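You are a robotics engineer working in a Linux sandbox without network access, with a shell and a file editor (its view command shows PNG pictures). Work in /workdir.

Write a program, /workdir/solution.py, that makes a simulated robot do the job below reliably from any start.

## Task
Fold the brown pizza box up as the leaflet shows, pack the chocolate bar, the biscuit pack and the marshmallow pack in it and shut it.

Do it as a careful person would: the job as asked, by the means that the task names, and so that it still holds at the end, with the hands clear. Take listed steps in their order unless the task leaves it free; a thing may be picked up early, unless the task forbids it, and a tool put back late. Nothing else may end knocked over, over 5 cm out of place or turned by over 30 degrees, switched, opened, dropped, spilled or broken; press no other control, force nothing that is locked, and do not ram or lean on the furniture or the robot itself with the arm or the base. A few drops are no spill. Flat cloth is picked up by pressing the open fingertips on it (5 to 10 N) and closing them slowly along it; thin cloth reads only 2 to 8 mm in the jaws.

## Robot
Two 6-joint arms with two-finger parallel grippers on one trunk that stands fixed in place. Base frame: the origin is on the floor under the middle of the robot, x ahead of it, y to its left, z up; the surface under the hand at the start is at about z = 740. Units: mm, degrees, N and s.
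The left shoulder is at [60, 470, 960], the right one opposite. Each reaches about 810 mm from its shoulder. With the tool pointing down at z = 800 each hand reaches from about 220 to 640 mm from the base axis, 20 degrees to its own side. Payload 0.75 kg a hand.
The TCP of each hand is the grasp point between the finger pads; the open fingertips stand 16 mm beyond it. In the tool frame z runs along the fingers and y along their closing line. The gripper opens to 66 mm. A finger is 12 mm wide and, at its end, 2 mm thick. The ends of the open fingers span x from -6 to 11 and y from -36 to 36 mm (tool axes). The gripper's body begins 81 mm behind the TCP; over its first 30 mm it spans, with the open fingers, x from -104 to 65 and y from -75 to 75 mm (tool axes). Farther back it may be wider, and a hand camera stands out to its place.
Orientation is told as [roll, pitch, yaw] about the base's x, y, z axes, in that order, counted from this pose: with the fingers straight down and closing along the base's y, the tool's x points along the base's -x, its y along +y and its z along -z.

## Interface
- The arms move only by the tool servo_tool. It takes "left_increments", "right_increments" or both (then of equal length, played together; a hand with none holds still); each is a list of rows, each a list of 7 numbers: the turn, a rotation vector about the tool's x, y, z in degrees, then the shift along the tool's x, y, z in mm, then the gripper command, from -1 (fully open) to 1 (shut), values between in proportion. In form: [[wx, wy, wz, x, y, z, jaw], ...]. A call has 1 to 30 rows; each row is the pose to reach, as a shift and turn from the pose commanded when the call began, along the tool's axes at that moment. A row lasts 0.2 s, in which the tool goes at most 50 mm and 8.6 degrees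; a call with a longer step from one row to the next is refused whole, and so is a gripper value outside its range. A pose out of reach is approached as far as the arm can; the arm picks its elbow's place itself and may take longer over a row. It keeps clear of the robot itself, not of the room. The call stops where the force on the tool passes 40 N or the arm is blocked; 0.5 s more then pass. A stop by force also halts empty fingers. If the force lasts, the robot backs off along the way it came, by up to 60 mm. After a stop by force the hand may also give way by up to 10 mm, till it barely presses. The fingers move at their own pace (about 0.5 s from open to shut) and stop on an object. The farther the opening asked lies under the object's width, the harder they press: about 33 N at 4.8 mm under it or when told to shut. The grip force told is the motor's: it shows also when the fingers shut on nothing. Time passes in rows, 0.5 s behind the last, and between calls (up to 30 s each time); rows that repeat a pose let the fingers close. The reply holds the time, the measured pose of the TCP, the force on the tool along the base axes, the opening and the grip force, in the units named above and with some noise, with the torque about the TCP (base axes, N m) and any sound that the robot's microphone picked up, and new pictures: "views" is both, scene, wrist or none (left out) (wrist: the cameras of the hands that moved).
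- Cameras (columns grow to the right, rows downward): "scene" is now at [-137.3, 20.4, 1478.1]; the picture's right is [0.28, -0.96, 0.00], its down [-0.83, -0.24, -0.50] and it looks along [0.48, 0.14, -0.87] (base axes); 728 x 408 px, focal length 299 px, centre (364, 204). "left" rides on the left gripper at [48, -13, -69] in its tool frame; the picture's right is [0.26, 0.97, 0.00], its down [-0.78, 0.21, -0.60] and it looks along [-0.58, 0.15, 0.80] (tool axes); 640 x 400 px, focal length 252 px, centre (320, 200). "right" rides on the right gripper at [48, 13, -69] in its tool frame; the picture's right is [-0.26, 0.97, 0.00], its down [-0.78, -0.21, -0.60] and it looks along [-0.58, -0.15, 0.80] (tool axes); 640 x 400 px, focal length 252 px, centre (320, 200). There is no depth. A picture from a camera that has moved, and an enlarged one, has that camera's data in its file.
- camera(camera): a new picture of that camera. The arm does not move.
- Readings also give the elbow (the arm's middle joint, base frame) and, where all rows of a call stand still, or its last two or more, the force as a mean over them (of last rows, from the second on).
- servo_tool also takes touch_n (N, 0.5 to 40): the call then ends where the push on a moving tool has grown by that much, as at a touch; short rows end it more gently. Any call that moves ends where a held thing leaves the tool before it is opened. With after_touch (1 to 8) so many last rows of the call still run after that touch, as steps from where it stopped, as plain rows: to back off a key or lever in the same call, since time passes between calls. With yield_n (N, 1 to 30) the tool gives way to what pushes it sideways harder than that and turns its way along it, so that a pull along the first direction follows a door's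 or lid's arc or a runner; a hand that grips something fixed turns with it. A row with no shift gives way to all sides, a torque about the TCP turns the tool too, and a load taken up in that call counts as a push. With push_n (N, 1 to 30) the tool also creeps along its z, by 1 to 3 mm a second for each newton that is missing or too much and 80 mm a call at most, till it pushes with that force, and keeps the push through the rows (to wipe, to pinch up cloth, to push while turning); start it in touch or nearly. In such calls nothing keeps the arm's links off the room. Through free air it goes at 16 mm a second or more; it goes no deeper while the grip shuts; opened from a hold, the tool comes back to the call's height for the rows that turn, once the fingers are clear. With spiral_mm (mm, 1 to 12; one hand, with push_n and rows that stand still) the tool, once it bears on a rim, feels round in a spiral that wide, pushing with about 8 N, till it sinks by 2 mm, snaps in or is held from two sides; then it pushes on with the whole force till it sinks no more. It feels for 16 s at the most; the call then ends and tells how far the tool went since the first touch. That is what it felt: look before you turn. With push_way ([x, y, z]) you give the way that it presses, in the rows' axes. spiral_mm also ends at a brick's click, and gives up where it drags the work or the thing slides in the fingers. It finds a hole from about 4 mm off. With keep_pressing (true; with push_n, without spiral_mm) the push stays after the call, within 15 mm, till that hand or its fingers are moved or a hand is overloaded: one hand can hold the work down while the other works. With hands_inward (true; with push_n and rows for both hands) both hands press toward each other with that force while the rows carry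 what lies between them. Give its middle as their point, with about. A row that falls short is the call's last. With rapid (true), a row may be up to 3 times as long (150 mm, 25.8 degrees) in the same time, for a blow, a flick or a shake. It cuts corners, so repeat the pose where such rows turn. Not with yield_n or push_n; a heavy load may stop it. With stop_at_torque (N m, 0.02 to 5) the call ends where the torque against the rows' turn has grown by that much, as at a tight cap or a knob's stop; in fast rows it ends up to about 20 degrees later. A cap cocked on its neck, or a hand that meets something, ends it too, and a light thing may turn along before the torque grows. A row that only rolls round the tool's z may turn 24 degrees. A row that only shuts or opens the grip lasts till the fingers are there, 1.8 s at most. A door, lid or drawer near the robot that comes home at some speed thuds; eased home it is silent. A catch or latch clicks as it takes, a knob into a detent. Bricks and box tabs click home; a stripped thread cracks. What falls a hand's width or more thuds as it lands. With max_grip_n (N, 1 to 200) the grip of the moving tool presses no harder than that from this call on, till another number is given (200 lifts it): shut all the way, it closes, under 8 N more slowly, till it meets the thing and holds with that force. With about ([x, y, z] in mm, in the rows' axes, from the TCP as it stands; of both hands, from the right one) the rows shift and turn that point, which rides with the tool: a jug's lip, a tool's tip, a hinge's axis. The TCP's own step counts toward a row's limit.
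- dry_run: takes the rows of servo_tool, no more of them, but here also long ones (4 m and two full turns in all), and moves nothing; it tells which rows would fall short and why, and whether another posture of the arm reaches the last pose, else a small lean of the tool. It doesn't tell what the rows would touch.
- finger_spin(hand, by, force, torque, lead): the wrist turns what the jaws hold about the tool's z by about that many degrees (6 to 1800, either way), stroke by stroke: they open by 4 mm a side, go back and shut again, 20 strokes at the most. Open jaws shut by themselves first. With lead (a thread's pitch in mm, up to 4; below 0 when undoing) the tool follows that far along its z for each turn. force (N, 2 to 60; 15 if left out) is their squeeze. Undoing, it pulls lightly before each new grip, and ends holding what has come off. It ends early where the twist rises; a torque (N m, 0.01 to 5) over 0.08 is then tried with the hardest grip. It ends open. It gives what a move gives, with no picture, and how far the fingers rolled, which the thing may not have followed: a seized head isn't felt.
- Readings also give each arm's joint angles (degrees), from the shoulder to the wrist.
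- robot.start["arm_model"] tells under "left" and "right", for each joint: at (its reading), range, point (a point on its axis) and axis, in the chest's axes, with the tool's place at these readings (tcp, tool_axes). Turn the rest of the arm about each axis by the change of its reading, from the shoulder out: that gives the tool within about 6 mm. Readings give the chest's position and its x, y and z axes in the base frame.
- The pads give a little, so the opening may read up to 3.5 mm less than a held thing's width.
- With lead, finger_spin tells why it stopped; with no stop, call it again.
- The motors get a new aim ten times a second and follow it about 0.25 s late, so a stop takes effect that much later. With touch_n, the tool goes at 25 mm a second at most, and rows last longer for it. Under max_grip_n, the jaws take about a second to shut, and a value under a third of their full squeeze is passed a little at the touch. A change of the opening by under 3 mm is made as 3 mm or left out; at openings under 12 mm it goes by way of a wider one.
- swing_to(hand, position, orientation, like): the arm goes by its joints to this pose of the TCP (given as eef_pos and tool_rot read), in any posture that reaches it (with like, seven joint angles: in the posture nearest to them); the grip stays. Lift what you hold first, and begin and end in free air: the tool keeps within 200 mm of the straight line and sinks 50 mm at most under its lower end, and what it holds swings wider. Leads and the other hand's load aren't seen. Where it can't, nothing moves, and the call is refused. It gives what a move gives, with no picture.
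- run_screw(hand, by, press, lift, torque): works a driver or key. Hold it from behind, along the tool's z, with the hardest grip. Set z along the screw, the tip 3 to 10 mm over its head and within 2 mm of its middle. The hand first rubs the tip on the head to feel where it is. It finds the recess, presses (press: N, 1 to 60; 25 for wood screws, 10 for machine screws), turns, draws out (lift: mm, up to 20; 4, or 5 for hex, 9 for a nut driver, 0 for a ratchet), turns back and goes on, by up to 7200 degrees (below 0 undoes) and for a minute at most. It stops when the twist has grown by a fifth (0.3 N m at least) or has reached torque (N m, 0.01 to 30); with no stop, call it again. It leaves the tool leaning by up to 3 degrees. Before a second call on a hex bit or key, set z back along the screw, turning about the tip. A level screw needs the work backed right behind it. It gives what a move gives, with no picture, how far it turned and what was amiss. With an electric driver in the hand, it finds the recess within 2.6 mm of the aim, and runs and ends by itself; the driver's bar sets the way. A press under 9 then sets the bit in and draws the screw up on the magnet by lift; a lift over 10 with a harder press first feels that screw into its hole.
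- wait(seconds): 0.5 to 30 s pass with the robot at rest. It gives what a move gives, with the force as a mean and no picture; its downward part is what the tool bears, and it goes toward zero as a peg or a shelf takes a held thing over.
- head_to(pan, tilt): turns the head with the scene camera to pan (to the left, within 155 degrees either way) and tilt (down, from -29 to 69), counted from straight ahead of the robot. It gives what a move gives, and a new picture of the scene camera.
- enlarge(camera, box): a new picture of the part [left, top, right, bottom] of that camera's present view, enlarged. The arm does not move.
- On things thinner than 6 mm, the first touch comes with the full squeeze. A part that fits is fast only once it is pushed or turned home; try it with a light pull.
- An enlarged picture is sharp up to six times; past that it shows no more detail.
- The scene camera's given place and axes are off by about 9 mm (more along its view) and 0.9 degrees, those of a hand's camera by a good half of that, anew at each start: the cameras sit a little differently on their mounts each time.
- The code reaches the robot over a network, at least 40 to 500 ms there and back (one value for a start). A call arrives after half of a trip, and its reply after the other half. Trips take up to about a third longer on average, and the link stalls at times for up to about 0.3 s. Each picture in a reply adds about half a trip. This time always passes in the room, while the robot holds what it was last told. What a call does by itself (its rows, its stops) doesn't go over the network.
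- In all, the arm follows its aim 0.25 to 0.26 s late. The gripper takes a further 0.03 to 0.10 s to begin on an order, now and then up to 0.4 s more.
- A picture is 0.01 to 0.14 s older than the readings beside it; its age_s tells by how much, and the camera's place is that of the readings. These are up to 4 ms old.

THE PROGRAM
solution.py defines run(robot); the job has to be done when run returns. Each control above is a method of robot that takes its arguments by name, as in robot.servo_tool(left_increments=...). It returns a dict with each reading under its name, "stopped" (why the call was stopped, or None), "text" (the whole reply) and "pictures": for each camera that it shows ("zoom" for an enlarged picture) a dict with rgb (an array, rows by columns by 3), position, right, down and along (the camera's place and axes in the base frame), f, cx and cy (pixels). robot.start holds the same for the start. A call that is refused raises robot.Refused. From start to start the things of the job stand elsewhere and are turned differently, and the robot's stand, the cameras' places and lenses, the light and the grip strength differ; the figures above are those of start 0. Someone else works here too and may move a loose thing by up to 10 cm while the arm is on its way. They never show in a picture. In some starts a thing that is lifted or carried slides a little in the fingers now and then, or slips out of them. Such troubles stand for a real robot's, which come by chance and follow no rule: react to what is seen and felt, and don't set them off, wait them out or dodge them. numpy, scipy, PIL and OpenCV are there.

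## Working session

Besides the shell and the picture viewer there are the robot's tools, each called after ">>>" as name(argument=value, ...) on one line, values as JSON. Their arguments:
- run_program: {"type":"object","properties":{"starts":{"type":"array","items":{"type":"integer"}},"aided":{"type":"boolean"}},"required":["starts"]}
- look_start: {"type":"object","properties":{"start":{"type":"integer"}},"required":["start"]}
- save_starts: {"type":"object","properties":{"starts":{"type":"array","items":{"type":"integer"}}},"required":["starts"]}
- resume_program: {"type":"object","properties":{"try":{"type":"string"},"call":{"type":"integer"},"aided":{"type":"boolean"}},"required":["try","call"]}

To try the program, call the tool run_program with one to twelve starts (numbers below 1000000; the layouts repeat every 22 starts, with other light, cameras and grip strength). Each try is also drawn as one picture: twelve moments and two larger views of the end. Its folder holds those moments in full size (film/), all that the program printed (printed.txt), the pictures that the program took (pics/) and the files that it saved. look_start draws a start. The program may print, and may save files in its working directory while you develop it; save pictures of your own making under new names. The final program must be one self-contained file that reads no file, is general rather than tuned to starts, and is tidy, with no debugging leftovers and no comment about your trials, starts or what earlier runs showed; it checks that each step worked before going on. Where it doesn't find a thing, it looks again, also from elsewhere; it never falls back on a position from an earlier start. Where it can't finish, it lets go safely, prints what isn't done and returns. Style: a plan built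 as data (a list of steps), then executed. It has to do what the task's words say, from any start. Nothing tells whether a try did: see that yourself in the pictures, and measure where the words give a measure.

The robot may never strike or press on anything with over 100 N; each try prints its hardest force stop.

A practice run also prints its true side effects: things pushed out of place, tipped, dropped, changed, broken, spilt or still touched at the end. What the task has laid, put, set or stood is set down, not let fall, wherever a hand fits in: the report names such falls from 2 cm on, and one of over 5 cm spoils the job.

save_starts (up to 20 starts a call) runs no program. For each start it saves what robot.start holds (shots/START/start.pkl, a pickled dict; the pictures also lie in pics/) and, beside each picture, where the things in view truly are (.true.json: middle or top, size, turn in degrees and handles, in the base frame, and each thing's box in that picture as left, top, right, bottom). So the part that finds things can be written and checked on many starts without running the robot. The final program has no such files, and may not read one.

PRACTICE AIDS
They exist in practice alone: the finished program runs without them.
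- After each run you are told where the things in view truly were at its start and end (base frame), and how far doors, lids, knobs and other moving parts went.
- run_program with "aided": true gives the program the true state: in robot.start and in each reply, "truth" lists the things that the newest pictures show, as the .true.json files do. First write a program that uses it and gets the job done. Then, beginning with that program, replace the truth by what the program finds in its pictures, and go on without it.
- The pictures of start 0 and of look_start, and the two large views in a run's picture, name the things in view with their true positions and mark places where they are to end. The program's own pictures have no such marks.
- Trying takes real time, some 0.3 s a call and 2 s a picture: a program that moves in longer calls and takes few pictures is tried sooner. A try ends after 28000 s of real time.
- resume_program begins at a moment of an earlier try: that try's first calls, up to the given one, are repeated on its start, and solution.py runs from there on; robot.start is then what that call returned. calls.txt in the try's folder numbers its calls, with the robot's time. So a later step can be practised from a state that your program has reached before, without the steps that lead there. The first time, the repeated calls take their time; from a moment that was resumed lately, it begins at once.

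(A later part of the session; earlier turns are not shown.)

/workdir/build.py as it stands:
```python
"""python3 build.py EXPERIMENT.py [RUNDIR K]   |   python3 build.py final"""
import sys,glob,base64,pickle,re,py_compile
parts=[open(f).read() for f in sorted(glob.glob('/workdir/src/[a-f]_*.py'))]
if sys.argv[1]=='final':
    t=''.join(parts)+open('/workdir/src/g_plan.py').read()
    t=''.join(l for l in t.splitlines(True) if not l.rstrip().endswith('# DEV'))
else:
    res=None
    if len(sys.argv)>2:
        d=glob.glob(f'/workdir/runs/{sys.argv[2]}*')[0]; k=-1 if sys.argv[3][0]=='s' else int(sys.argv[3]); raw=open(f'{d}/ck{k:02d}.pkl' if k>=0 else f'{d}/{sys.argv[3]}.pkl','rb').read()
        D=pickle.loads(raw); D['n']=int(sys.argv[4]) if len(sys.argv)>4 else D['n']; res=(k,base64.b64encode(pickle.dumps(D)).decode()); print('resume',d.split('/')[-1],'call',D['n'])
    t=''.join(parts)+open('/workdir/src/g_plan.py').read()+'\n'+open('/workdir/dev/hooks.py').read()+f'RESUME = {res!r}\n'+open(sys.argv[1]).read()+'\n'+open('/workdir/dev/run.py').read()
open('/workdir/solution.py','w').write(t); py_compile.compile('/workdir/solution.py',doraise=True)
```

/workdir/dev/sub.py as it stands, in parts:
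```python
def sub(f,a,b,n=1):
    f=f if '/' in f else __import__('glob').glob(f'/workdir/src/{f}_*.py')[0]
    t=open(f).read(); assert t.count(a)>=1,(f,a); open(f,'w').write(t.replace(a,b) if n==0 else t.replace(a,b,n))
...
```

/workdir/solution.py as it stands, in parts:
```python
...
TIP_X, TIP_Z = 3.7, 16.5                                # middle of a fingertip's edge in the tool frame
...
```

```bash
cd /workdir && sed -n 741,1079p src/f_job.py
```

```text
        arms.move({hand: [Goal(push=arms.goal[hand].push - 5 * Z)] + [Goal()] * 29})
        DEV.look(self, hand); DEV.hand(self, hand, 'down', 'back', 'lid', 'flap'); DEV.hand(self, 'left')  # DEV
        self.crease_flap(hand, crease, base)

    def crease_flap(self, hand, crease, base):
        """Folds the pinched flap a little past upright; it keeps the spring that will hold the lid shut."""
        self.bend(hand, crease, base, 60, 102)
        self.bend(hand, crease, base, 102, 72)
        self.arms.move({hand: [self.relaxed(hand, 0), Goal(width=40), Goal(), Goal(), self.lifted(hand, 110)]})
        self.clear(*HANDS)
        self.eye.expect('back', 4, 5)
        self.eye.expect('lid', -3, 5)
        self.eye.expect('flap', 56, 8)
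        self.eye.limp = {'back', 'lid'}
        self.recheck('flap')

    def stand_wing(self, side):
        self.stand(Crease(side + ' wing', (87.3 * SIDES[side], 272), SIDES[side] * X, 43.2, 35), (0, 25), 168, 102)

    def lift_lid(self):
        """Takes the lid up by a wing, which pivots a little in the jaws, till the back wall stands; lets it sink to where it stays."""
        arms, hand, wing = self.arms, 'right', 99.
        if self.eye.angle('back') < 15 and self.gauge('left wing') < 88:
            self.stand_wing('left')
        self.hold('left', np.array([-25, 0, CARD]), Y, 20)

        def carried(base, back, lid, off=0.):
            point = on_panel('right wing', (115 + off, 245, CARD / 2), {'back': back, 'lid': lid, 'right wing': wing})
            return self.at(point, turn(X * (back + lid)) @ turn(Y * (90 - wing)) @ turn(-.14 * X * back) @ base)
        arc = np.linspace((0, 0), (87, 4), 14)
        base = min((self.tool(50, -Y, s * X) for s in (1, -1)),
                   key=lambda base: self.cost(hand, [carried(base, *pose) for pose in arc[[0, 6, 13]]]))
        DEV.log('base', base[:, 2], base[:, 0], [round(self.cost(hand, [carried(base, *pose)]), 1) for pose in arc[[0, 6, 13]]])  # DEV
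        DEV.log([np.int32(joints_of(hand, g.p, g.R)).tolist() for g in [carried(base, *pose) for pose in arc[::3]]])  # DEV
        above = carried(base, 0, 0, 45)
        self.go_over(hand, Goal(above.p, above.R, OPEN), height=120, views='wrist')
        self.glance(hand)
        rest = self.eye.angle('back'), self.eye.angle('lid')
        arms.move({hand: [carried(base, *rest, 45), Goal(width=36), carried(base, *rest), Goal(width=16), Goal(width=0)] + [Goal()] * 4},
                  speed=12, max_grip_n=14)
        DEV.hand(self, hand, 'wing', 'right wing', 'back', 'lid')  # DEV
        if not self.holds_card(hand):
            raise Failed('the wing is not between the fingers')
        arms.move({hand: [carried(base, *pose) for pose in arc[1:]] + [Goal()] * 14}, speed=22)
        DEV.look(self, hand); DEV.hand(self, hand, 'up', 'right wing', 'back', 'lid')  # DEV
        arms.move({hand: [carried(base, *pose) for pose in arc[:4:-1]] + [Goal(), Goal(width=30), Goal(), Goal(), carried(base, *arc[5], 50)]}, speed=22)
        DEV.hand(self, hand, 'left', 'right wing', 'back', 'lid')  # DEV
        self.clear(*HANDS, height=230)
        self.eye.expect('back', 30, 12)
        self.eye.expect('lid', 0, 6)
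        self.recheck('back', 'lid')
        if self.eye.angle('back') + self.eye.angle('lid') < 16:
            raise Failed('the lid has not stayed up')

    # ----- the packs

    def lookouts(self):
        """Pictures of the table from the head and then from the left hand, each turned in several ways."""
        for pan, tilt in HEAD:
            self.turn_head(pan, tilt)
            yield self.overview
        for veer in (-70, 0, 50):
            home = self.home('left')
            reply = self.arms.move({'left': [Goal(home.p, turn(Z * veer) @ home.R, OPEN), Goal()]}, views='wrist')
            yield self.eye.see('left', reply['pictures']['left'], reply)

    def find_pack(self, name):
        """Where a pack lies on the table: x, y, yaw."""
        for view in self.lookouts():
            pose, fit = self.eye.fit_pack(view, name)
            DEV.log('pack', name, pose, round(fit, 2), DEV.pack(name))  # DEV
            if fit > .5:
                return pose
        raise Failed(f'the {name} is not to be seen')

    def close_look(self, name, pose):
        """The pose of a pack in the picture that the last move brought from the left hand."""
        if DEV.fake: return pose  # DEV
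        near, fit = self.eye.fit_pack(self.eye.see('left', self.arms.reply['pictures']['left'], self.arms.reply), name, pose)
        DEV.log('near', near, round(fit, 2), DEV.pack(name)); DEV.keep(self, 'left', self.arms.reply['pictures']['left'], {})  # DEV
        if fit < .6 or np.linalg.norm(near - pose) > 30:
            raise Failed(f'the {name} is no longer where it was')
        return near

    def on_pack(self, pose, grasp, height, width=None):
        """The goal that has the fingertips at a height on both sides of a pack's middle; grasp is the lean along it and the side."""
        way = turn(Z * pose[2]) @ X
        R = self.tool(grasp[0], way, grasp[1] * np.cross(Z, way))
        return Goal(np.r_[pose[:2], TABLE + height] - R @ [low_corner(R), 0, TIP_Z], R, width, REST)

    def slot(self, spot, shift=0.):
        """The pose of a pack that lies at a spot of the box frame (X, Y, turn), shifted along X."""
        origin, B = self.eye.box()
        return np.r_[(origin + B @ [spot[0] + shift, spot[1], 0])[:2], self.eye.x[Eye.BOX][2] + spot[2]]

    def carry(self, start, end, grasp, height=105):
        """Goals that take a pack level from above one pose to above another, turning the way that is easier."""
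        ends = [np.r_[end[:2], start[2] + (end[2] - start[2]) % 360 - back] for back in (0, 360)]
        return min(([self.on_pack(pose, grasp, height) for pose in np.linspace(start, end, 10)] for end in ends),
                   key=lambda goals: max(strain('left', goal.p, goal.R) for goal in goals))

    def draw_near(self, name, pose):
        """Draws a pack that lies too far out toward the left shoulder, with the fingertips resting on its top:
        at its middle if they reach so far. Leaning by more than 43 degrees, they would slide."""
        arms, hand, tall = self.arms, 'left', PACKS[name][0][2]

        def above(height, shift=0.):
            along = np.linspace(-45, 45, 7)
            spots = np.r_[pose[:2] - SHOULDER[hand][:2], 0] + along[:, None] * (turn(Z * pose[2]) @ X)
            spot = spots[(np.maximum(np.linalg.norm(spots, axis=1), FARTHEST - 10) + abs(along) / 10).argmin()]
            out, reach = unit(spot), min(FARTHEST, np.linalg.norm(spot)) - shift
            R = self.tool(np.interp(reach, (600, 680, FARTHEST), (25, 37, 42.5)), out, np.cross(Z, out))
            point = SHOULDER[hand] * [1, 1, 0] + reach * out + (TABLE + tall + height) * Z
            return Goal(point - R @ [low_corner(R), 0, TIP_Z], R, 26, REST)
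        self.go_over(hand, above(45, 25), height=100, views='wrist')
        pose = self.close_look(name, pose)
        pull = np.clip(np.linalg.norm(pose[:2] - SHOULDER[hand][:2]) - 560, 30, 110)
        arms.attempt({hand: [above(12), above(-6), Goal(), Goal()]}, speed=6)
        DEV.look(self, hand); DEV.hand(self, hand, 'on top'); DEV.log(arms.pose(hand)[0] - arms.goal[hand].p)  # DEV
        arms.move({hand: [above(-5, shift) for shift in np.linspace(12, pull, 5)] + [Goal()]}, speed=10)
        DEV.look(self, hand); DEV.hand(self, hand, 'drawn'); DEV.log(arms.pose(hand)[0] - arms.goal[hand].p, DEV.pack(name))  # DEV
        if DEV.fake: DEV.things[name]['centre'] = np.array(DEV.things[name]['centre']) - pull * unit(np.r_[pose[:2] - SHOULDER[hand][:2], 0])  # DEV
        self.clear(hand, height=90)

    def choose_grasp(self, name, pose, end):
        """The best way to hold a pack on its journey to another pose: the cost, the pack's pose counted from that end, the grasp."""
        low = PACKS[name][0][2] - BITE

        def cost(start, grasp):
            goals = [self.on_pack(start, grasp, low), *self.carry(start, end, grasp), self.on_pack(end, grasp, low + CARD)]
            return max(self.cost('left', goals), 2 + (TABLE - body('left', goals[0])[:, 2].min()) / 30) + grasp[0] / 150
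        ways = product((pose, pose + 180 * Z), product(range(0, 46, 5), (1, -1)))
        return min(((cost(*way), *way) for way in ways), key=lambda choice: choice[0])

    def packed(self, name):
        """Whether the last picture from the head shows this pack in the tray."""
        if DEV.fake: return name in DEV.done  # DEV
        DEV.log('inside', name, round(self.eye.in_tray(self.view, name), 2))  # DEV
        return self.eye.in_tray(self.view, name) > .42

    def holds_pack(self, name):
        """Whether the left hand's opening is the pack's width, or its height, for it may have fallen on its side."""
        _, wide, tall = PACKS[name][0]
        return tall - 5 < self.arms.width('left') < wide + 6

    def pick_up(self, name, end):
        """Closes the left hand lightly on a pack; gives the pack's pose and the grasp."""
        arms, hand, tall = self.arms, 'left', PACKS[name][0][2]
        for _ in range(4):
            cost, pose, grasp = self.choose_grasp(name, self.find_pack(name), end)
            DEV.log('grasp', grasp, round(cost, 2))  # DEV
            if cost < 1.12 or np.linalg.norm(pose[:2] - SHOULDER[hand][:2]) < 570:
                break
            self.draw_near(name, pose)
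        else:
            raise Failed(f'the {name} lies out of reach')
        self.go_over(hand, self.on_pack(pose, grasp, 70, OPEN), height=130, views='wrist')
        pose = self.close_look(name, pose)
        arms.move({hand: [self.on_pack(pose, grasp, tall + 14), Goal()]}, speed=14, views='wrist')
        arms.trim(hand)
        pose = self.close_look(name, pose)
        arms.move({hand: [self.on_pack(pose, grasp, tall + 14), self.on_pack(pose, grasp, tall - BITE), Goal()]}, speed=10)
        arms.trim(hand)
        arms.move({hand: [Goal(), Goal(width=0)] + [Goal()] * 8}, max_grip_n=5)
        DEV.hand(self, hand, 'gripped')  # DEV
        if DEV.fake: arms.reply['left_grip_width'] = 40  # DEV
        if not self.holds_pack(name):
            raise Failed(f'the {name} is not between the fingers')
        return pose, grasp

    def transfer(self, name, spot, path):
        """Takes a pack from the table to above a spot of the box frame, and lets it go at the end of a path: shifts along X, heights."""
        arms, hand, low = self.arms, 'left', PACKS[name][0][2] - BITE
        pose, grasp = self.pick_up(name, self.slot(spot))
        try:
            arms.move({hand: self.carry(pose, self.slot(spot), grasp) + [Goal()]}, carrying=True, speed=22, views='wrist')
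            arms.trim(hand)
            DEV.hand(self, hand, 'above')  # DEV
            self.eye.carried = [pack_hull(name, self.slot(spot), 105 - low)]
            self.glance(hand)
            arms.move({hand: [self.on_pack(self.slot(spot, shift), grasp, low + height) for shift, height in path] + [Goal(), Goal()]},
                      carrying=True, speed=10)
        except Failed:
            if self.holds_pack(name):                   # back on the table with it
                arms.attempt({hand: [self.lifted(hand, 120), self.on_pack(pose, grasp, 105), self.on_pack(pose, grasp, low - 1.5), Goal()]}, speed=12)
            raise
        finally:
            self.eye.carried = []
        DEV.look(self, hand); DEV.hand(self, hand, 'down')  # DEV
        if DEV.fake: DEV.things[name].update(centre=np.r_[self.slot(spot)[:2], 750], yaw=self.slot(spot)[2])  # DEV
        arms.move({hand: [Goal(width=arms.width(hand) + 7), Goal(), Goal(), Goal(), self.lifted(hand, 90)]}, speed=14)
        self.clear(hand, height=130)
        self.recheck()

    def pack(self, name, down, shift):
        """Lowers a pack into the box at an X where the fingers have room, and slides it along by so much."""
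        if name in self.begun and self.packed(name):
            return
        self.begun.add(name)
        path = (0, 90), (0, 55), (0, 18), (max(shift, -4), 4), (max(shift, -4), 4), (shift, 3), (shift, -1.5)
        self.transfer(name, (down, 2, 90), np.array(path) + [0, CARD])
        DEV.packed(name)  # DEV
        if not self.packed(name):
            raise Failed(f'the {name} is not to be seen in the box')

    # ----- the lid

    def swing_lid(self):
        """The right fingertips take the lid over from behind and hold it half shut; the left ones back the box.
        A lid that is creased already is first pushed next to its crease, so that its wings pass over the ears."""
        arms, hand, R = self.arms, 'right', self.tool(45, Y, -Y)
        self.go_over('left', self.at(np.array([0, -120, 30]), R, width=0), height=110, check=True)
        arms.move({'left': [self.at(np.array([0, -100, 28]), R), Goal()]}, speed=6)

        def pushing(style, back, lid, radius, off=0.):
            (steep, side), L = style, turn(X * (back + lid))
            R = self.tool(np.interp(back + lid, (70, 150), (steep, 35)), -Y, side * X)
            corner = 8.5 * np.clip(8 * R[:, 0] @ L[:, 2], -1, 1)
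            point = on_panel('lid', (0, 147.5 + radius + corner * np.sign(R[2, 0]), -off), dict(back=back, lid=lid))
            return self.at(point - R[:, 0] * (2.5 + corner - low_corner(R)), R, width=OPEN)
        back, lid = self.eye.angle('back'), self.eye.angle('lid')
        radius, low = 25 if lid > 25 else 130, back + lid < 80
        start, upright, end = (back, lid, radius), (88, max(8, lid), radius), (90, 62, 130)
        beyond = back, lid, 215 if low else radius, 16
        style = min(product((50, 56, 62), (1, -1)), key=lambda style: self.cost(
            hand, [pushing(style, *pose) for pose in (beyond, (*start, 16), upright, end)]) - style[0] / 200)
        DEV.log('style', style, np.array(start))  # DEV
        self.go_over(hand, pushing(style, *beyond), height=200 if back + lid < 50 else 270)
        path = (*start, 16), *np.linspace(start, upright, 10), *np.linspace(upright, end, 12)
        arms.move({hand: [pushing(style, *pose) for pose in path] + [Goal(), Goal()]}, speed=14)
        DEV.hand(self, hand, 'over', 'back', 'lid', 'flap', 'right wing', 'left wing')  # DEV
        self.eye.expect('back', 88, 3)
        self.eye.expect('lid', 64, 4)
        self.eye.expect('flap', max(50, self.eye.angle('flap')), 2)
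        arms.move({'left': [self.at(np.array([0, -140, 55]), R), self.at(np.array([0, -150, 150]), R)]})
        self.recheck()
        DEV.state(self, 'swung')  # DEV
        if abs(self.slope() - 62) > 10:
            raise Failed('the lid has not come over')

    def slope(self):
        """How far the lid has come over from upright; 90 when it is shut."""
        return self.eye.angle('back') + self.eye.angle('lid') - 90

    def tip(self, hand, x, finger=0.):
        """Where a place on the fingertips' edge truly is, in the box frame."""
        (p, R), (origin, B) = self.arms.pose(hand), self.eye.box()
        return B.T @ (p + R @ [x, finger, TIP_Z] - origin)

    def back_up(self):
        """Stands the right fingertips against the top of the back wall."""
        R = min((self.tool(38, -Y, side * X) for side in (1, -1)), key=lambda R: self.cost('right', [self.at(np.array([0, 125, 35]), R)]))
        self.go_over('right', self.at(np.array([0, 135, 36]), R, width=OPEN), height=150)
        self.eye.expect('back', 86, 3)
        self.recheck()
        wall = on_panel('back', (0, 141, 0), {'back': self.eye.angle('back')})
        self.arms.move({'right': [self.at(wall - 17 * R[:, 0] * np.sign(R[2, 0]), R), Goal()]}, speed=6)

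    def on_flap(self, slope, flap, radius, off=0.):
        back = min(90, self.eye.angle('back'))
        return on_panel('flap', (0, 331 + radius, -off), dict(back=back, lid=slope + 90 - back, flap=flap))

    def guiding(self, pose, rest, shift=REST, down=0.):
        """The goal that has the front left fingertip on the flap, pushing against its spring."""
        push = turn(X * (90 + pose[0] + pose[1])) @ Z * max(0, pose[1] - rest) * .16 - down * Z
        return self.at(self.on_flap(*pose) + shift, self.tool(45, Y, -Y), STRADDLE / 2, STRADDLE, push)

    def catch_flap(self):
        """A left fingertip takes the lid over by its flap, and the right ones go to the back wall; gives the pose reached."""
        rest = self.eye.angle('flap')
        first, last = (self.slope(), rest, 27), (self.slope() + 4, rest + 10, 27)
        self.go_over('left', self.guiding((*first, 20), rest), height=160)
        self.arms.move({'left': [self.guiding(first, rest), self.guiding(last, rest), Goal()]}, speed=6)
        DEV.look(self, 'left'); DEV.hand(self, 'left', 'taken', 'back', 'lid', 'flap')  # DEV
        self.back_up()
        return last

    def tuck_flap(self, pose):
        """The fingertip folds the flap in, slowly lest it slide off, and leads it down behind the front wall."""
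        arms, hand, rest, shift = self.arms, 'left', pose[1] - 10, REST
        self.eye.expect('back', min(86.5, self.eye.angle('back')), 2)
        for goal, rows in TUCK:
            goal = max(goal[0], min(self.slope(), 80) - 1), *goal[1:]
            goals = [self.guiding(step, rest, shift, 2 * (goal[0] > 75)) for step in np.linspace(pose, goal, rows + 1)[1:]]
            arms.move({hand: goals + [Goal(), Goal()], 'right': [Goal(push=-goal.push * [1, 1, 0]) for goal in goals]}, speed=6)
            DEV.look(self, hand); DEV.hand(self, hand, f'guided {shift}', 'back', 'lid', 'flap', 'right wing', 'left wing')  # DEV
            pose, shift = goal, np.clip(shift + .7 * (self.on_flap(*goal) - self.tip(hand, 2.5, STRADDLE / 2)), -9, 9)
            if goal[0] < 76:
                self.eye.expect('lid', goal[0] + 91 - self.eye.angle('back'), 4)
                self.eye.expect('flap', goal[1] - 6, 8)
                self.recheck()
                DEV.state(self)  # DEV
                if self.slope() > goal[0] + 7.5:
                    raise Failed('the flap has slid from under the fingertip')
        top = self.tip(hand, 2.5, -STRADDLE / 2)
        path = [self.at(top, self.tool(lean, Y, -Y), -w / 2, w, -2 * Z) for lean, w in ((38, 36), (31, 36), (25, 39), (22, 45), (22, 52), (22, 58))]
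        arms.move({hand: path + [Goal()], 'right': [Goal(push=REST)]}, spin=4)
        DEV.look(self, hand); DEV.hand(self, hand, 'rolled', 'back', 'lid', 'flap', 'right wing', 'left wing')  # DEV
        self.press_lid(self.tool(22, Y, -Y), min(top[1], -62), 58)
        arms.move({'right': [Goal(arms.goal['right'].p + self.eye.box()[1] @ Y * 20)]})

    def press_lid(self, R, y, width):
        """The rear left fingertip presses the lid down level with the rim, and waits for the creases to settle."""
        arms, hand = self.arms, 'left'
        goals = [self.at(np.array([0, y, z]), R, -width / 2, width, -push * Z) for z, push in ((66, 1), (54, 3))]
        for _ in range(4):
            arms.move({hand: goals + [Goal()] * 3}, speed=5)
            DEV.look(self, hand); DEV.hand(self, hand, 'pressed', 'back', 'lid', 'flap', 'right wing', 'left wing')  # DEV
            excess = self.tip(hand, 2.5, -width / 2)[2] - 53.5
            if excess < 1.2 or arms.force(hand)[2] > 12:
                break
            goals = [Goal(push=arms.goal[hand].push - min(3, 1 + excess / 2) * Z)]
        arms.move({hand: [Goal()] * 25})
        arms.move({hand: [self.relaxed(hand, 0), self.lifted(hand, 130)]}, speed=8)

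    def inspect_lid(self):
        self.clear(*HANDS)
        for name in ('back', 'lid', 'flap'):
            self.eye.expect(name, 90, 3)
        self.recheck('back', 'lid')
        DEV.state(self)  # DEV

    def shut(self):
        """Swings the lid over, tucks its flap in and presses it home."""
        if self.slope() < 76:
            if 'lid' in self.begun:                     # the flap may have been folded further
                self.eye.expect('flap', 56, 8)
                self.recheck('flap')
            self.begun.add('lid')
            self.swing_lid()
            self.tuck_flap(self.catch_flap())
            self.inspect_lid()
        if 76 <= self.slope() < 87:
            R = self.tool(22, Y, -Y)
            self.go_over('left', self.at(np.array([0, -66, 105]), R, width=0), check=True)
            self.press_lid(R, -66, 0)
            self.inspect_lid()
        if self.slope() < 85:
            raise Failed('the lid does not stay shut')
```

```bash
cd /workdir && python3 build.py final && wc solution.py && grep -n "DEV" solution.py; python3 -m pyflakes solution.py 2>&1 | head; python3 - <<'E'
import ast,re
t=open('/workdir/solution.py').read()
tree=ast.parse(t)
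names=[]
for n in ast.walk(tree):
    if isinstance(n,(ast.FunctionDef,ast.ClassDef)): names.append(n.name)
for n in tree.body:
    if isinstance(n,ast.Assign):
        for x in ast.walk(n):
            if isinstance(x,ast.Name) and isinstance(x.ctx,ast.Store): names.append(x.id)
for k in sorted(set(names)):
    if len(re.findall(r'\b'+k+r'\b',t))<2: print('unused',k)
# unused locals
for f in ast.walk(tree):
    if isinstance(f,ast.FunctionDef):
        st={x.id for x in ast.walk(f) if isinstance(x,ast.Name) and isinstance(x.ctx,ast.Store)}|{a.arg for a in f.args.args}
        ld={x.id for x in ast.walk(f) if isinstance(x,ast.Name) and isinstance(x.ctx,ast.Load)}
        for k in st-ld-{'_','self'}: print('local',f.name,k)
print(max(map(len,t.splitlines())))
E
```

```text
 1797 12327 98843 solution.py
python3.13: No module named pyflakes
unused TIP_X
unused run
153
```

```bash
cd /workdir && grep -n "TIP_X" -r src dev/*.py | head; grep -n "self.view\b" src/f_job.py | head -20; cat dev/sub.py
```

```text
src/b_arm.py:10:TIP_X, TIP_Z = 3.7, 16.5                                # middle of a fingertip's edge in the tool frame
72:        self.overview = self.view = self.crowded = None
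101:        self.view = self.eye.see(camera, picture, self.arms.reply)
103:            self.eye.search(self.view, *search)
104:        share = self.eye.update(self.view, **options)
165:        angle = self.eye.flutes(self.view, name, np.arange(low, high, 1.))
181:        self.eye.balance(self.view, self.eye.box_hulls(), BROWN)
878:        DEV.log('inside', name, round(self.eye.in_tray(self.view, name), 2))  # DEV
879:        return self.eye.in_tray(self.view, name) > .42
def sub(f,a,b,n=1):
    f=f if '/' in f else __import__('glob').glob(f'/workdir/src/{f}_*.py')[0]
    t=open(f).read(); assert t.count(a)>=1,(f,a); open(f,'w').write(t.replace(a,b) if n==0 else t.replace(a,b,n))
def cut(f,a,b,new):
    """replace from the start of a up to (not including) b"""
    f=f if '/' in f else __import__('glob').glob(f'/workdir/src/{f}_*.py')[0]
    t=open(f).read(); i=t.index(a); j=t.index(b,i+1) if b else len(t); open(f,'w').write(t[:i]+new+t[j:])
```

```bash
cd /workdir && cat > tmp/e.py <<'E'
exec(open('dev/sub.py').read())
sub('b',"TIP_X, TIP_Z = 3.7, 16.5                                # middle of a fingertip's edge in the tool frame",
        "TIP_Z = 16.5                                            # a fingertip's edge along the tool's z")
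E
python3 tmp/e.py && python3 build.py final && cp solution.py tmp/solution_108.py && grep -n "TIP_Z =" solution.py
```

```text
59:TIP_Z = 16.5                                            # a fingertip's edge along the tool's z
```

>>> run_program(starts=[352,353,354,355,356,357,358,359,360,361,362,363], aided=false)

```text
start 352: the program ran to its end; ended at 1389 s after 533 calls; force stops 1, the hardest at 40 N; side effects: none; picture: runs/108_start352/film.png
truly, at the start (base frame, mm): brown pizza box middle [374.0, -32.0, 741.0], turned 157.0 degrees; chocolate bar middle [315.0, 269.0, 748.0], turned -56.0 degrees; brown pizza box inside top [373.0, -34.0, 743.0], turned 157.0 degrees; biscuit pack middle [423.0, 298.0, 751.0], turned -69.0 degrees; marshmallow pack middle [528.0, 349.0, 751.0], turned 77.0 degrees; brown pizza box right side middle [266.0, 13.0, 741.0], turned to -0.0 degrees (shut 90.0, open 0.0); brown pizza box right back ear middle [219.0, -99.0, 741.0], turned to 0.0 degrees (shut 90.0, open 0.0); brown pizza box inner wall middle [444.0, 133.0, 741.0], turned to 0.0 degrees (shut 90.0, open 0.0); brown pizza box back wall middle [326.0, -145.0, 741.0], turned to -0.0 degrees (shut 90.0, open 0.0); brown pizza box wall top middle [433.0, 107.0, 741.0], turned to 0.0 degrees (shut 90.0, open 0.0); brown pizza box right front ear middle [314.0, 126.0, 741.0], turned to -0.0 degrees (shut 90.0, open 0.0); brown pizza box front wall middle [422.0, 80.0, 741.0], turned to -0.0 degrees (shut 90.0, open 0.0); brown pizza box left side middle [482.0, -78.0, 741.0], turned to 0.0 degrees (shut 90.0, open 0.0); brown pizza box right lid wing middle [181.0, -214.0, 741.0], turned to 0.0 degrees (shut 90.0, open 0.0);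 brown pizza box left back ear middle [434.0, -190.0, 741.0], turned to 0.0 degrees (shut 90.0, open 0.0); brown pizza box lid middle [281.0, -253.0, 741.0], turned to -0.0 degrees (shut 90.0, open 0.0)
truly, at the end (base frame, mm): brown pizza box middle [432.0, -40.0, 741.0], turned -179.0 degrees; chocolate bar middle [485.0, -45.0, 751.0], turned 92.0 degrees; biscuit pack middle [444.0, -46.0, 754.0], turned 92.0 degrees; marshmallow pack middle [388.0, -44.0, 754.0], turned 91.0 degrees; brown pizza box right back ear middle [371.0, -135.0, 767.0], turned to 89.4 degrees (shut 90.0, open 0.0); brown pizza box wall top middle [429.0, 53.0, 793.0], turned to 88.1 degrees (shut 90.0, open 0.0); brown pizza box back wall middle [434.0, -138.0, 767.0], turned to 87.5 degrees (shut 90.0, open 0.0); brown pizza box front wall middle [429.0, 57.0, 767.0], turned to 89.4 degrees (shut 90.0, open 0.0); brown pizza box inner wall middle [429.0, 50.0, 768.0], turned to 91.1 degrees (shut 90.0, open 0.0); brown pizza box lid flap middle [430.0, 45.0, 772.0], turned to 87.4 degrees (shut 90.0, open 0.0); brown pizza box left back ear middle [497.0, -132.0, 767.0], turned to 89.5 degrees (shut 90.0, open 0.0)
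truly, parts that move: brown pizza box right side turns from 90 (shut) to 0 (open) degrees: -0 at the start, -0 to 158.5 on the way, 89.1 at the end; brown pizza box right back ear turns from 90 (shut) to 0 (open) degrees: 0 at the start, -65.7 to 150.7 on the way, 89.4 at the end; brown pizza box inner wall turns from 90 (shut) to 0 (open) degrees: 0 at the start, 0 to 136.9 on the way, 91.1 at the end; brown pizza box back wall turns from 90 (shut) to 0 (open) degrees: -0 at the start, -2.2 to 90.5 on the way, 87.5 at the end; brown pizza box wall top turns from 90 (shut) to 0 (open) degrees: 0 at the start, -0.5 to 89.7 on the way, 88.1 at the end; brown pizza box right front ear turns from 90 (shut) to 0 (open) degrees: -0 at the start, -65.3 to 148.7 on the way, 89.6 at the end; brown pizza box front wall turns from 90 (shut) to 0 (open) degrees: -0 at the start, -0.1 to 90.6 on the way, 89.4 at the end; brown pizza box left side turns from 90 (shut) to 0 (open) degrees: 0 at the start, 0 to 162 on the way, 90.2 at the end
pack the marshmallow pack: the marshmallow pack is no longer where it was
The box is folded, packed and shut.

start 353: the program ran to its end; ended at 1244 s after 481 calls; force stops 0; side effects: none; picture: runs/108_start353/film.png
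truly, at the start (base frame, mm): brown pizza box middle [362.0, -20.0, 741.0], turned -177.0 degrees; chocolate bar middle [322.0, 336.0, 748.0], turned 59.0 degrees; brown pizza box inside top [362.0, -21.0, 743.0], turned -177.0 degrees; biscuit pack middle [520.0, 217.0, 751.0], turned 3.0 degrees; marshmallow pack middle [592.0, 326.0, 751.0], turned 46.0 degrees; brown pizza box right side middle [245.0, -25.0, 741.0], turned to 0.0 degrees (shut 90.0, open 0.0); brown pizza box right back ear middle [251.0, -147.0, 741.0], turned to 0.0 degrees (shut 90.0, open 0.0); brown pizza box right front ear middle [240.0, 98.0, 741.0], turned to -0.0 degrees (shut 90.0, open 0.0); brown pizza box back wall middle [368.0, -142.0, 741.0], turned to -0.0 degrees (shut 90.0, open 0.0); brown pizza box front wall middle [357.0, 103.0, 741.0], turned to -0.0 degrees (shut 90.0, open 0.0); brown pizza box wall top middle [355.0, 131.0, 741.0], turned to 0.0 degrees (shut 90.0, open 0.0); brown pizza box inner wall middle [354.0, 160.0, 741.0], turned to 0.0 degrees (shut 90.0, open 0.0); brown pizza box left side middle [479.0, -14.0, 741.0], turned to 0.0 degrees (shut 90.0, open 0.0); brown pizza box left back ear middle [484.0, -136.0, 741.0], turned to 0.0 degrees (shut 90.0, open 0.0); brown pizza box left front ear middle [473.0, 108.0, 741.0], turned to -0.0 degrees (shut 90.0, open 0.0); brown pizza box right lid wing middle [266.0, -267.0, 741.0], turned to 0.0 degrees (shut 90.0, open 0.0)
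truly, at the end (base frame, mm): brown pizza box middle [429.0, -43.0, 741.0], turned 179.0 degrees; chocolate bar middle [482.0, -48.0, 751.0], turned 90.0 degrees; marshmallow pack middle [385.0, -51.0, 754.0], turned -92.0 degrees; brown pizza box right back ear middle [363.0, -135.0, 767.0], turned to 89.4 degrees (shut 90.0, open 0.0); brown pizza box wall top middle [431.0, 50.0, 793.0], turned to 88.4 degrees (shut 90.0, open 0.0); brown pizza box back wall middle [426.0, -141.0, 767.0], turned to 87.5 degrees (shut 90.0, open 0.0); brown pizza box front wall middle [431.0, 54.0, 767.0], turned to 89.4 degrees (shut 90.0, open 0.0); brown pizza box inner wall middle [431.0, 46.0, 768.0], turned to 90.8 degrees (shut 90.0, open 0.0); brown pizza box lid flap middle [431.0, 42.0, 774.0], turned to 87.8 degrees (shut 90.0, open 0.0); brown pizza box left back ear middle [490.0, -138.0, 767.0], turned to 89.4 degrees (shut 90.0, open 0.0)
truly, parts that move: brown pizza box right side turns from 90 (shut) to 0 (open) degrees: 0 at the start, 0 to 161 on the way, 89.1 at the end; brown pizza box right back ear turns from 90 (shut) to 0 (open) degrees: 0 at the start, -73.9 to 151.6 on the way, 89.4 at the end; brown pizza box right front ear turns from 90 (shut) to 0 (open) degrees: -0 at the start, -73.5 to 150.6 on the way, 89.6 at the end; brown pizza box back wall turns from 90 (shut) to 0 (open) degrees: -0 at the start, -2.1 to 90.5 on the way, 87.5 at the end; brown pizza box front wall turns from 90 (shut) to 0 (open) degrees: -0 at the start, -0.2 to 90.6 on the way, 89.4 at the end; brown pizza box wall top turns from 90 (shut) to 0 (open) degrees: 0 at the start, 0 to 90.1 on the way, 88.4 at the end; brown pizza box inner wall turns from 90 (shut) to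 0 (open) degrees: 0 at the start, 0 to 125.5 on the way, 90.8 at the end; brown pizza box left side turns from 90 (shut) to 0 (open) degrees: 0 at the start, 0 to 160.2 on the way, 89.6 at the end
The box is folded, packed and shut.

start 354: the program ran to its end; ended at 1687 s after 650 calls; force stops 0; side effects: none; picture: runs/108_start354/film.png
truly, at the start (base frame, mm): brown pizza box middle [416.0, -28.0, 741.0], turned 167.0 degrees; chocolate bar middle [250.0, 296.0, 748.0], turned -74.0 degrees; brown pizza box inside top [416.0, -29.0, 743.0], turned 167.0 degrees; biscuit pack middle [335.0, 285.0, 751.0], turned -102.0 degrees; marshmallow pack middle [497.0, 266.0, 751.0], turned -69.0 degrees; brown pizza box right side middle [302.0, -2.0, 741.0], turned to -0.0 degrees (shut 90.0, open 0.0); brown pizza box right back ear middle [275.0, -121.0, 741.0], turned to 0.0 degrees (shut 90.0, open 0.0); brown pizza box right front ear middle [329.0, 118.0, 741.0], turned to -0.0 degrees (shut 90.0, open 0.0); brown pizza box inner wall middle [456.0, 148.0, 741.0], turned to 0.0 degrees (shut 90.0, open 0.0); brown pizza box back wall middle [389.0, -147.0, 741.0], turned to -0.0 degrees (shut 90.0, open 0.0); brown pizza box front wall middle [443.0, 92.0, 741.0], turned to -0.0 degrees (shut 90.0, open 0.0); brown pizza box wall top middle [450.0, 120.0, 741.0], turned to 0.0 degrees (shut 90.0, open 0.0); brown pizza box right lid wing middle [258.0, -241.0, 741.0], turned to 0.0 degrees (shut 90.0, open 0.0); brown pizza box left side middle [531.0, -53.0, 741.0], turned to 0.0 degrees (shut 90.0, open 0.0); brown pizza box lid middle [364.0, -261.0, 741.0], turned to -0.0 degrees (shut 90.0, open 0.0); brown pizza box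 left back ear middle [504.0, -172.0, 741.0], turned to 0.0 degrees (shut 90.0, open 0.0)
truly, at the end (base frame, mm): brown pizza box middle [423.0, -38.0, 741.0], turned 179.0 degrees; chocolate bar middle [475.0, -44.0, 751.0], turned 91.0 degrees; biscuit pack middle [433.0, -43.0, 754.0], turned -90.0 degrees; marshmallow pack middle [382.0, -40.0, 754.0], turned -91.0 degrees; brown pizza box wall top middle [424.0, 55.0, 793.0], turned to 89.0 degrees (shut 90.0, open 0.0); brown pizza box back wall middle [422.0, -136.0, 767.0], turned to 87.6 degrees (shut 90.0, open 0.0); brown pizza box front wall middle [424.0, 59.0, 767.0], turned to 89.4 degrees (shut 90.0, open 0.0); brown pizza box inner wall middle [424.0, 51.0, 768.0], turned to 90.2 degrees (shut 90.0, open 0.0); brown pizza box lid flap middle [424.0, 47.0, 771.0], turned to 87.1 degrees (shut 90.0, open 0.0)
truly, parts that move: brown pizza box right side turns from 90 (shut) to 0 (open) degrees: -0 at the start, -0 to 162.5 on the way, 89.5 at the end; brown pizza box right back ear turns from 90 (shut) to 0 (open) degrees: 0 at the start, -78.8 to 151.9 on the way, 89.4 at the end; brown pizza box right front ear turns from 90 (shut) to 0 (open) degrees: -0 at the start, -78.6 to 150.5 on the way, 89.6 at the end; brown pizza box inner wall turns from 90 (shut) to 0 (open) degrees: 0 at the start, 0 to 121.5 on the way, 90.2 at the end; brown pizza box back wall turns from 90 (shut) to 0 (open) degrees: -0 at the start, -2.4 to 90.5 on the way, 87.6 at the end; brown pizza box front wall turns from 90 (shut) to 0 (open) degrees: -0 at the start, -0.1 to 90.6 on the way, 89.4 at the end; brown pizza box wall top turns from 90 (shut) to 0 (open) degrees: 0 at the start, -0.3 to 90.6 on the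 way, 89 at the end; brown pizza box right lid wing turns from 90 (shut) to 0 (open) degrees: 0 at the start, 0 to 161.8 on the way, 96.5 at the end
stand the left side up: a move ended early: right hand out of reach, approached as far as the arm can: row 10 (row 10: joint 4 at its end (1 is at the shoulder); short by 5.0 mm and 5.0 degrees)
The box is folded, packed and shut.

start 355: the program ran to its end; ended at 1438 s after 549 calls; force stops 0; side effects: none; picture: runs/108_start355/film.png
truly, at the start (base frame, mm): brown pizza box middle [472.0, -42.0, 741.0], turned -180.0 degrees; chocolate bar middle [362.0, 315.0, 748.0], turned -61.0 degrees; brown pizza box inside top [472.0, -44.0, 743.0], turned -180.0 degrees; biscuit pack middle [511.0, 312.0, 751.0], turned -92.0 degrees; marshmallow pack middle [621.0, 256.0, 751.0], turned 51.0 degrees; brown pizza box right side middle [355.0, -43.0, 741.0], turned to 0.0 degrees (shut 90.0, open 0.0); brown pizza box inner wall middle [471.0, 137.0, 741.0], turned to 0.0 degrees (shut 90.0, open 0.0); brown pizza box right front ear middle [354.0, 79.0, 741.0], turned to -0.0 degrees (shut 90.0, open 0.0); brown pizza box right back ear middle [356.0, -165.0, 741.0], turned to 0.0 degrees (shut 90.0, open 0.0); brown pizza box wall top middle [471.0, 109.0, 741.0], turned to -0.0 degrees (shut 90.0, open 0.0); brown pizza box front wall middle [471.0, 80.0, 741.0], turned to -0.0 degrees (shut 90.0, open 0.0); brown pizza box back wall middle [473.0, -165.0, 741.0], turned to -0.0 degrees (shut 90.0, open 0.0); brown pizza box right lid wing middle [367.0, -286.0, 741.0], turned to 0.0 degrees (shut 90.0, open 0.0); brown pizza box left front ear middle [588.0, 81.0, 741.0], turned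 to -0.0 degrees (shut 90.0, open 0.0)
truly, at the end (base frame, mm): brown pizza box middle [425.0, -37.0, 741.0], turned 180.0 degrees; chocolate bar middle [477.0, -42.0, 751.0], turned 92.0 degrees; biscuit pack middle [434.0, -39.0, 754.0], turned -90.0 degrees; marshmallow pack middle [380.0, -45.0, 754.0], turned -90.0 degrees; brown pizza box right back ear middle [361.0, -130.0, 767.0], turned to 89.4 degrees (shut 90.0, open 0.0); brown pizza box wall top middle [425.0, 57.0, 793.0], turned to 88.4 degrees (shut 90.0, open 0.0); brown pizza box back wall middle [424.0, -135.0, 767.0], turned to 87.5 degrees (shut 90.0, open 0.0); brown pizza box front wall middle [425.0, 60.0, 767.0], turned to 89.4 degrees (shut 90.0, open 0.0); brown pizza box inner wall middle [425.0, 53.0, 768.0], turned to 90.8 degrees (shut 90.0, open 0.0); brown pizza box lid flap middle [425.0, 48.0, 772.0], turned to 87.4 degrees (shut 90.0, open 0.0); brown pizza box left back ear middle [487.0, -131.0, 767.0], turned to 89.4 degrees (shut 90.0, open 0.0)
truly, parts that move: brown pizza box right side turns from 90 (shut) to 0 (open) degrees: 0 at the start, 0 to 162.2 on the way, 89.1 at the end; brown pizza box inner wall turns from 90 (shut) to 0 (open) degrees: 0 at the start, -0.1 to 121.6 on the way, 90.8 at the end; brown pizza box right front ear turns from 90 (shut) to 0 (open) degrees: -0 at the start, -77.5 to 149.7 on the way, 89.6 at the end; brown pizza box right back ear turns from 90 (shut) to 0 (open) degrees: 0 at the start, -77.9 to 152.6 on the way, 89.4 at the end; brown pizza box wall top turns from 90 (shut) to 0 (open) degrees: -0 at the start, -0.7 to 90 on the way, 88.4 at the end; brown pizza box front wall turns from 90 (shut) to 0 (open) degrees: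 -0 at the start, -0.1 to 90.6 on the way, 89.4 at the end; brown pizza box back wall turns from 90 (shut) to 0 (open) degrees: -0 at the start, -2.2 to 90.5 on the way, 87.5 at the end; brown pizza box right lid wing turns from 90 (shut) to 0 (open) degrees: 0 at the start, 0 to 160.3 on the way, 94.4 at the end
The box is folded, packed and shut.

start 356: the program ran to its end; ended at 1272 s after 537 calls; force stops 0; side effects: none; picture: runs/108_start356/film.png
truly, at the start (base frame, mm): brown pizza box middle [418.0, -15.0, 741.0], turned -178.0 degrees; chocolate bar middle [315.0, 324.0, 748.0], turned -45.0 degrees; brown pizza box inside top [418.0, -17.0, 743.0], turned -178.0 degrees; biscuit pack middle [441.0, 355.0, 751.0], turned 83.0 degrees; marshmallow pack middle [556.0, 320.0, 751.0], turned 75.0 degrees; brown pizza box right side middle [301.0, -20.0, 741.0], turned to 0.0 degrees (shut 90.0, open 0.0); brown pizza box right back ear middle [306.0, -142.0, 741.0], turned to 0.0 degrees (shut 90.0, open 0.0); brown pizza box back wall middle [423.0, -137.0, 741.0], turned to -0.0 degrees (shut 90.0, open 0.0); brown pizza box right front ear middle [295.0, 102.0, 741.0], turned to -0.0 degrees (shut 90.0, open 0.0); brown pizza box front wall middle [412.0, 107.0, 741.0], turned to -0.0 degrees (shut 90.0, open 0.0); brown pizza box wall top middle [411.0, 136.0, 741.0], turned to -0.0 degrees (shut 90.0, open 0.0); brown pizza box left side middle [535.0, -10.0, 741.0], turned to 0.0 degrees (shut 90.0, open 0.0); brown pizza box inner wall middle [410.0, 164.0, 741.0], turned to 0.0 degrees (shut 90.0, open 0.0); brown pizza box left back ear middle [540.0, -132.0, 741.0], turned to 0.0 degrees (shut 90.0, open 0.0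); brown pizza box left front ear middle [529.0, 112.0, 741.0], turned to -0.0 degrees (shut 90.0, open 0.0); brown pizza box right lid wing middle [321.0, -262.0, 741.0], turned to 0.0 degrees (shut 90.0, open 0.0)
truly, at the end (base frame, mm): brown pizza box middle [430.0, -34.0, 741.0], turned 179.0 degrees; chocolate bar middle [479.0, -42.0, 751.0], turned 88.0 degrees; biscuit pack middle [437.0, -39.0, 754.0], turned 89.0 degrees; marshmallow pack middle [387.0, -38.0, 754.0], turned 89.0 degrees; brown pizza box wall top middle [431.0, 60.0, 793.0], turned to 88.6 degrees (shut 90.0, open 0.0); brown pizza box back wall middle [429.0, -132.0, 767.0], turned to 87.6 degrees (shut 90.0, open 0.0); brown pizza box front wall middle [431.0, 63.0, 767.0], turned to 89.4 degrees (shut 90.0, open 0.0); brown pizza box inner wall middle [431.0, 56.0, 768.0], turned to 90.6 degrees (shut 90.0, open 0.0); brown pizza box lid flap middle [431.0, 51.0, 771.0], turned to 87.0 degrees (shut 90.0, open 0.0)
truly, parts that move: brown pizza box right side turns from 90 (shut) to 0 (open) degrees: 0 at the start, 0 to 161.7 on the way, 89.1 at the end; brown pizza box right back ear turns from 90 (shut) to 0 (open) degrees: 0 at the start, -76.2 to 150.5 on the way, 89.5 at the end; brown pizza box back wall turns from 90 (shut) to 0 (open) degrees: -0 at the start, -2.1 to 90.5 on the way, 87.6 at the end; brown pizza box right front ear turns from 90 (shut) to 0 (open) degrees: -0 at the start, -75.8 to 148.3 on the way, 89.6 at the end; brown pizza box front wall turns from 90 (shut) to 0 (open) degrees: -0 at the start, -0.1 to 90.6 on the way, 89.4 at the end; brown pizza box wall top turns from 90 (shut) to 0 (open) degrees: -0 at the start, -0.8 to 90.1 on the way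, 88.6 at the end; brown pizza box left side turns from 90 (shut) to 0 (open) degrees: 0 at the start, 0 to 159.3 on the way, 89.4 at the end; brown pizza box inner wall turns from 90 (shut) to 0 (open) degrees: 0 at the start, -0.1 to 123.6 on the way, 90.6 at the end
pack the biscuit pack: a move ended early: stopped in row 9 (left hand): the held thing left the tool; the commanded pose is now the measured one
The box is folded, packed and shut.

start 357: the program ran to its end; ended at 1372 s after 518 calls; force stops 0; side effects: none; picture: runs/108_start357/film.png
truly, at the start (base frame, mm): brown pizza box middle [372.0, -40.0, 741.0], turned 157.0 degrees; chocolate bar middle [275.0, 259.0, 748.0], turned -108.0 degrees; brown pizza box inside top [371.0, -41.0, 743.0], turned 157.0 degrees; biscuit pack middle [449.0, 409.0, 751.0], turned -81.0 degrees; marshmallow pack middle [431.0, 251.0, 751.0], turned 173.0 degrees; brown pizza box right side middle [264.0, 6.0, 741.0], turned to 0.0 degrees (shut 90.0, open 0.0); brown pizza box right back ear middle [216.0, -106.0, 741.0], turned to 0.0 degrees (shut 90.0, open 0.0); brown pizza box back wall middle [324.0, -152.0, 741.0], turned to -0.0 degrees (shut 90.0, open 0.0); brown pizza box right front ear middle [312.0, 119.0, 741.0], turned to -0.0 degrees (shut 90.0, open 0.0); brown pizza box front wall middle [419.0, 73.0, 741.0], turned to -0.0 degrees (shut 90.0, open 0.0); brown pizza box wall top middle [431.0, 100.0, 741.0], turned to -0.0 degrees (shut 90.0, open 0.0); brown pizza box left side middle [479.0, -85.0, 741.0], turned to 0.0 degrees (shut 90.0, open 0.0); brown pizza box inner wall middle [442.0, 126.0, 741.0], turned to 0.0 degrees (shut 90.0, open 0.0); brown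 pizza box right lid wing middle [178.0, -221.0, 741.0], turned to 0.0 degrees (shut 90.0, open 0.0); brown pizza box left back ear middle [431.0, -197.0, 741.0], turned to 0.0 degrees (shut 90.0, open 0.0); brown pizza box lid middle [278.0, -260.0, 741.0], turned to -0.0 degrees (shut 90.0, open 0.0)
truly, at the end (base frame, mm): brown pizza box middle [424.0, -31.0, 741.0], turned 179.0 degrees; chocolate bar middle [477.0, -37.0, 751.0], turned -90.0 degrees; biscuit pack middle [435.0, -37.0, 754.0], turned 89.0 degrees; marshmallow pack middle [382.0, -32.0, 754.0], turned -91.0 degrees; brown pizza box right back ear middle [360.0, -124.0, 767.0], turned to 89.4 degrees (shut 90.0, open 0.0); brown pizza box wall top middle [426.0, 62.0, 792.0], turned to 92.2 degrees (shut 90.0, open 0.0); brown pizza box back wall middle [423.0, -129.0, 767.0], turned to 87.5 degrees (shut 90.0, open 0.0); brown pizza box front wall middle [426.0, 65.0, 767.0], turned to 89.4 degrees (shut 90.0, open 0.0); brown pizza box inner wall middle [426.0, 58.0, 767.0], turned to 87.0 degrees (shut 90.0, open 0.0); brown pizza box lid flap middle [426.0, 54.0, 771.0], turned to 87.1 degrees (shut 90.0, open 0.0); brown pizza box left back ear middle [486.0, -126.0, 767.0], turned to 89.4 degrees (shut 90.0, open 0.0)
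truly, parts that move: brown pizza box right side turns from 90 (shut) to 0 (open) degrees: 0 at the start, 0 to 160.1 on the way, 89.7 at the end; brown pizza box right back ear turns from 90 (shut) to 0 (open) degrees: 0 at the start, -71.1 to 153.1 on the way, 89.4 at the end; brown pizza box back wall turns from 90 (shut) to 0 (open) degrees: -0 at the start, -2.4 to 90.5 on the way, 87.5 at the end; brown pizza box right front ear turns from 90 (shut) to 0 (open) degrees: -0 at the start, -70.7 to 150.6 on the way, 89.6 at the end; brown pizza box front wall turns from 90 (shut) to 0 (open) degrees: -0 at the start, -0.1 to 90.6 on the way, 89.4 at the end; brown pizza box wall top turns from 90 (shut) to 0 (open) degrees: -0 at the start, -1.4 to 93.9 on the way, 92.2 at the end; brown pizza box left side turns from 90 (shut) to 0 (open) degrees: 0 at the start, 0 to 153.5 on the way, 89.5 at the end; brown pizza box inner wall turns from 90 (shut) to 0 (open) degrees: 0 at the start, 0 to 121.6 on the way, 87 at the end
The box is folded, packed and shut.

start 358: the program ran to its end; ended at 1318 s after 477 calls; force stops 0; side effects: none; picture: runs/108_start358/film.png
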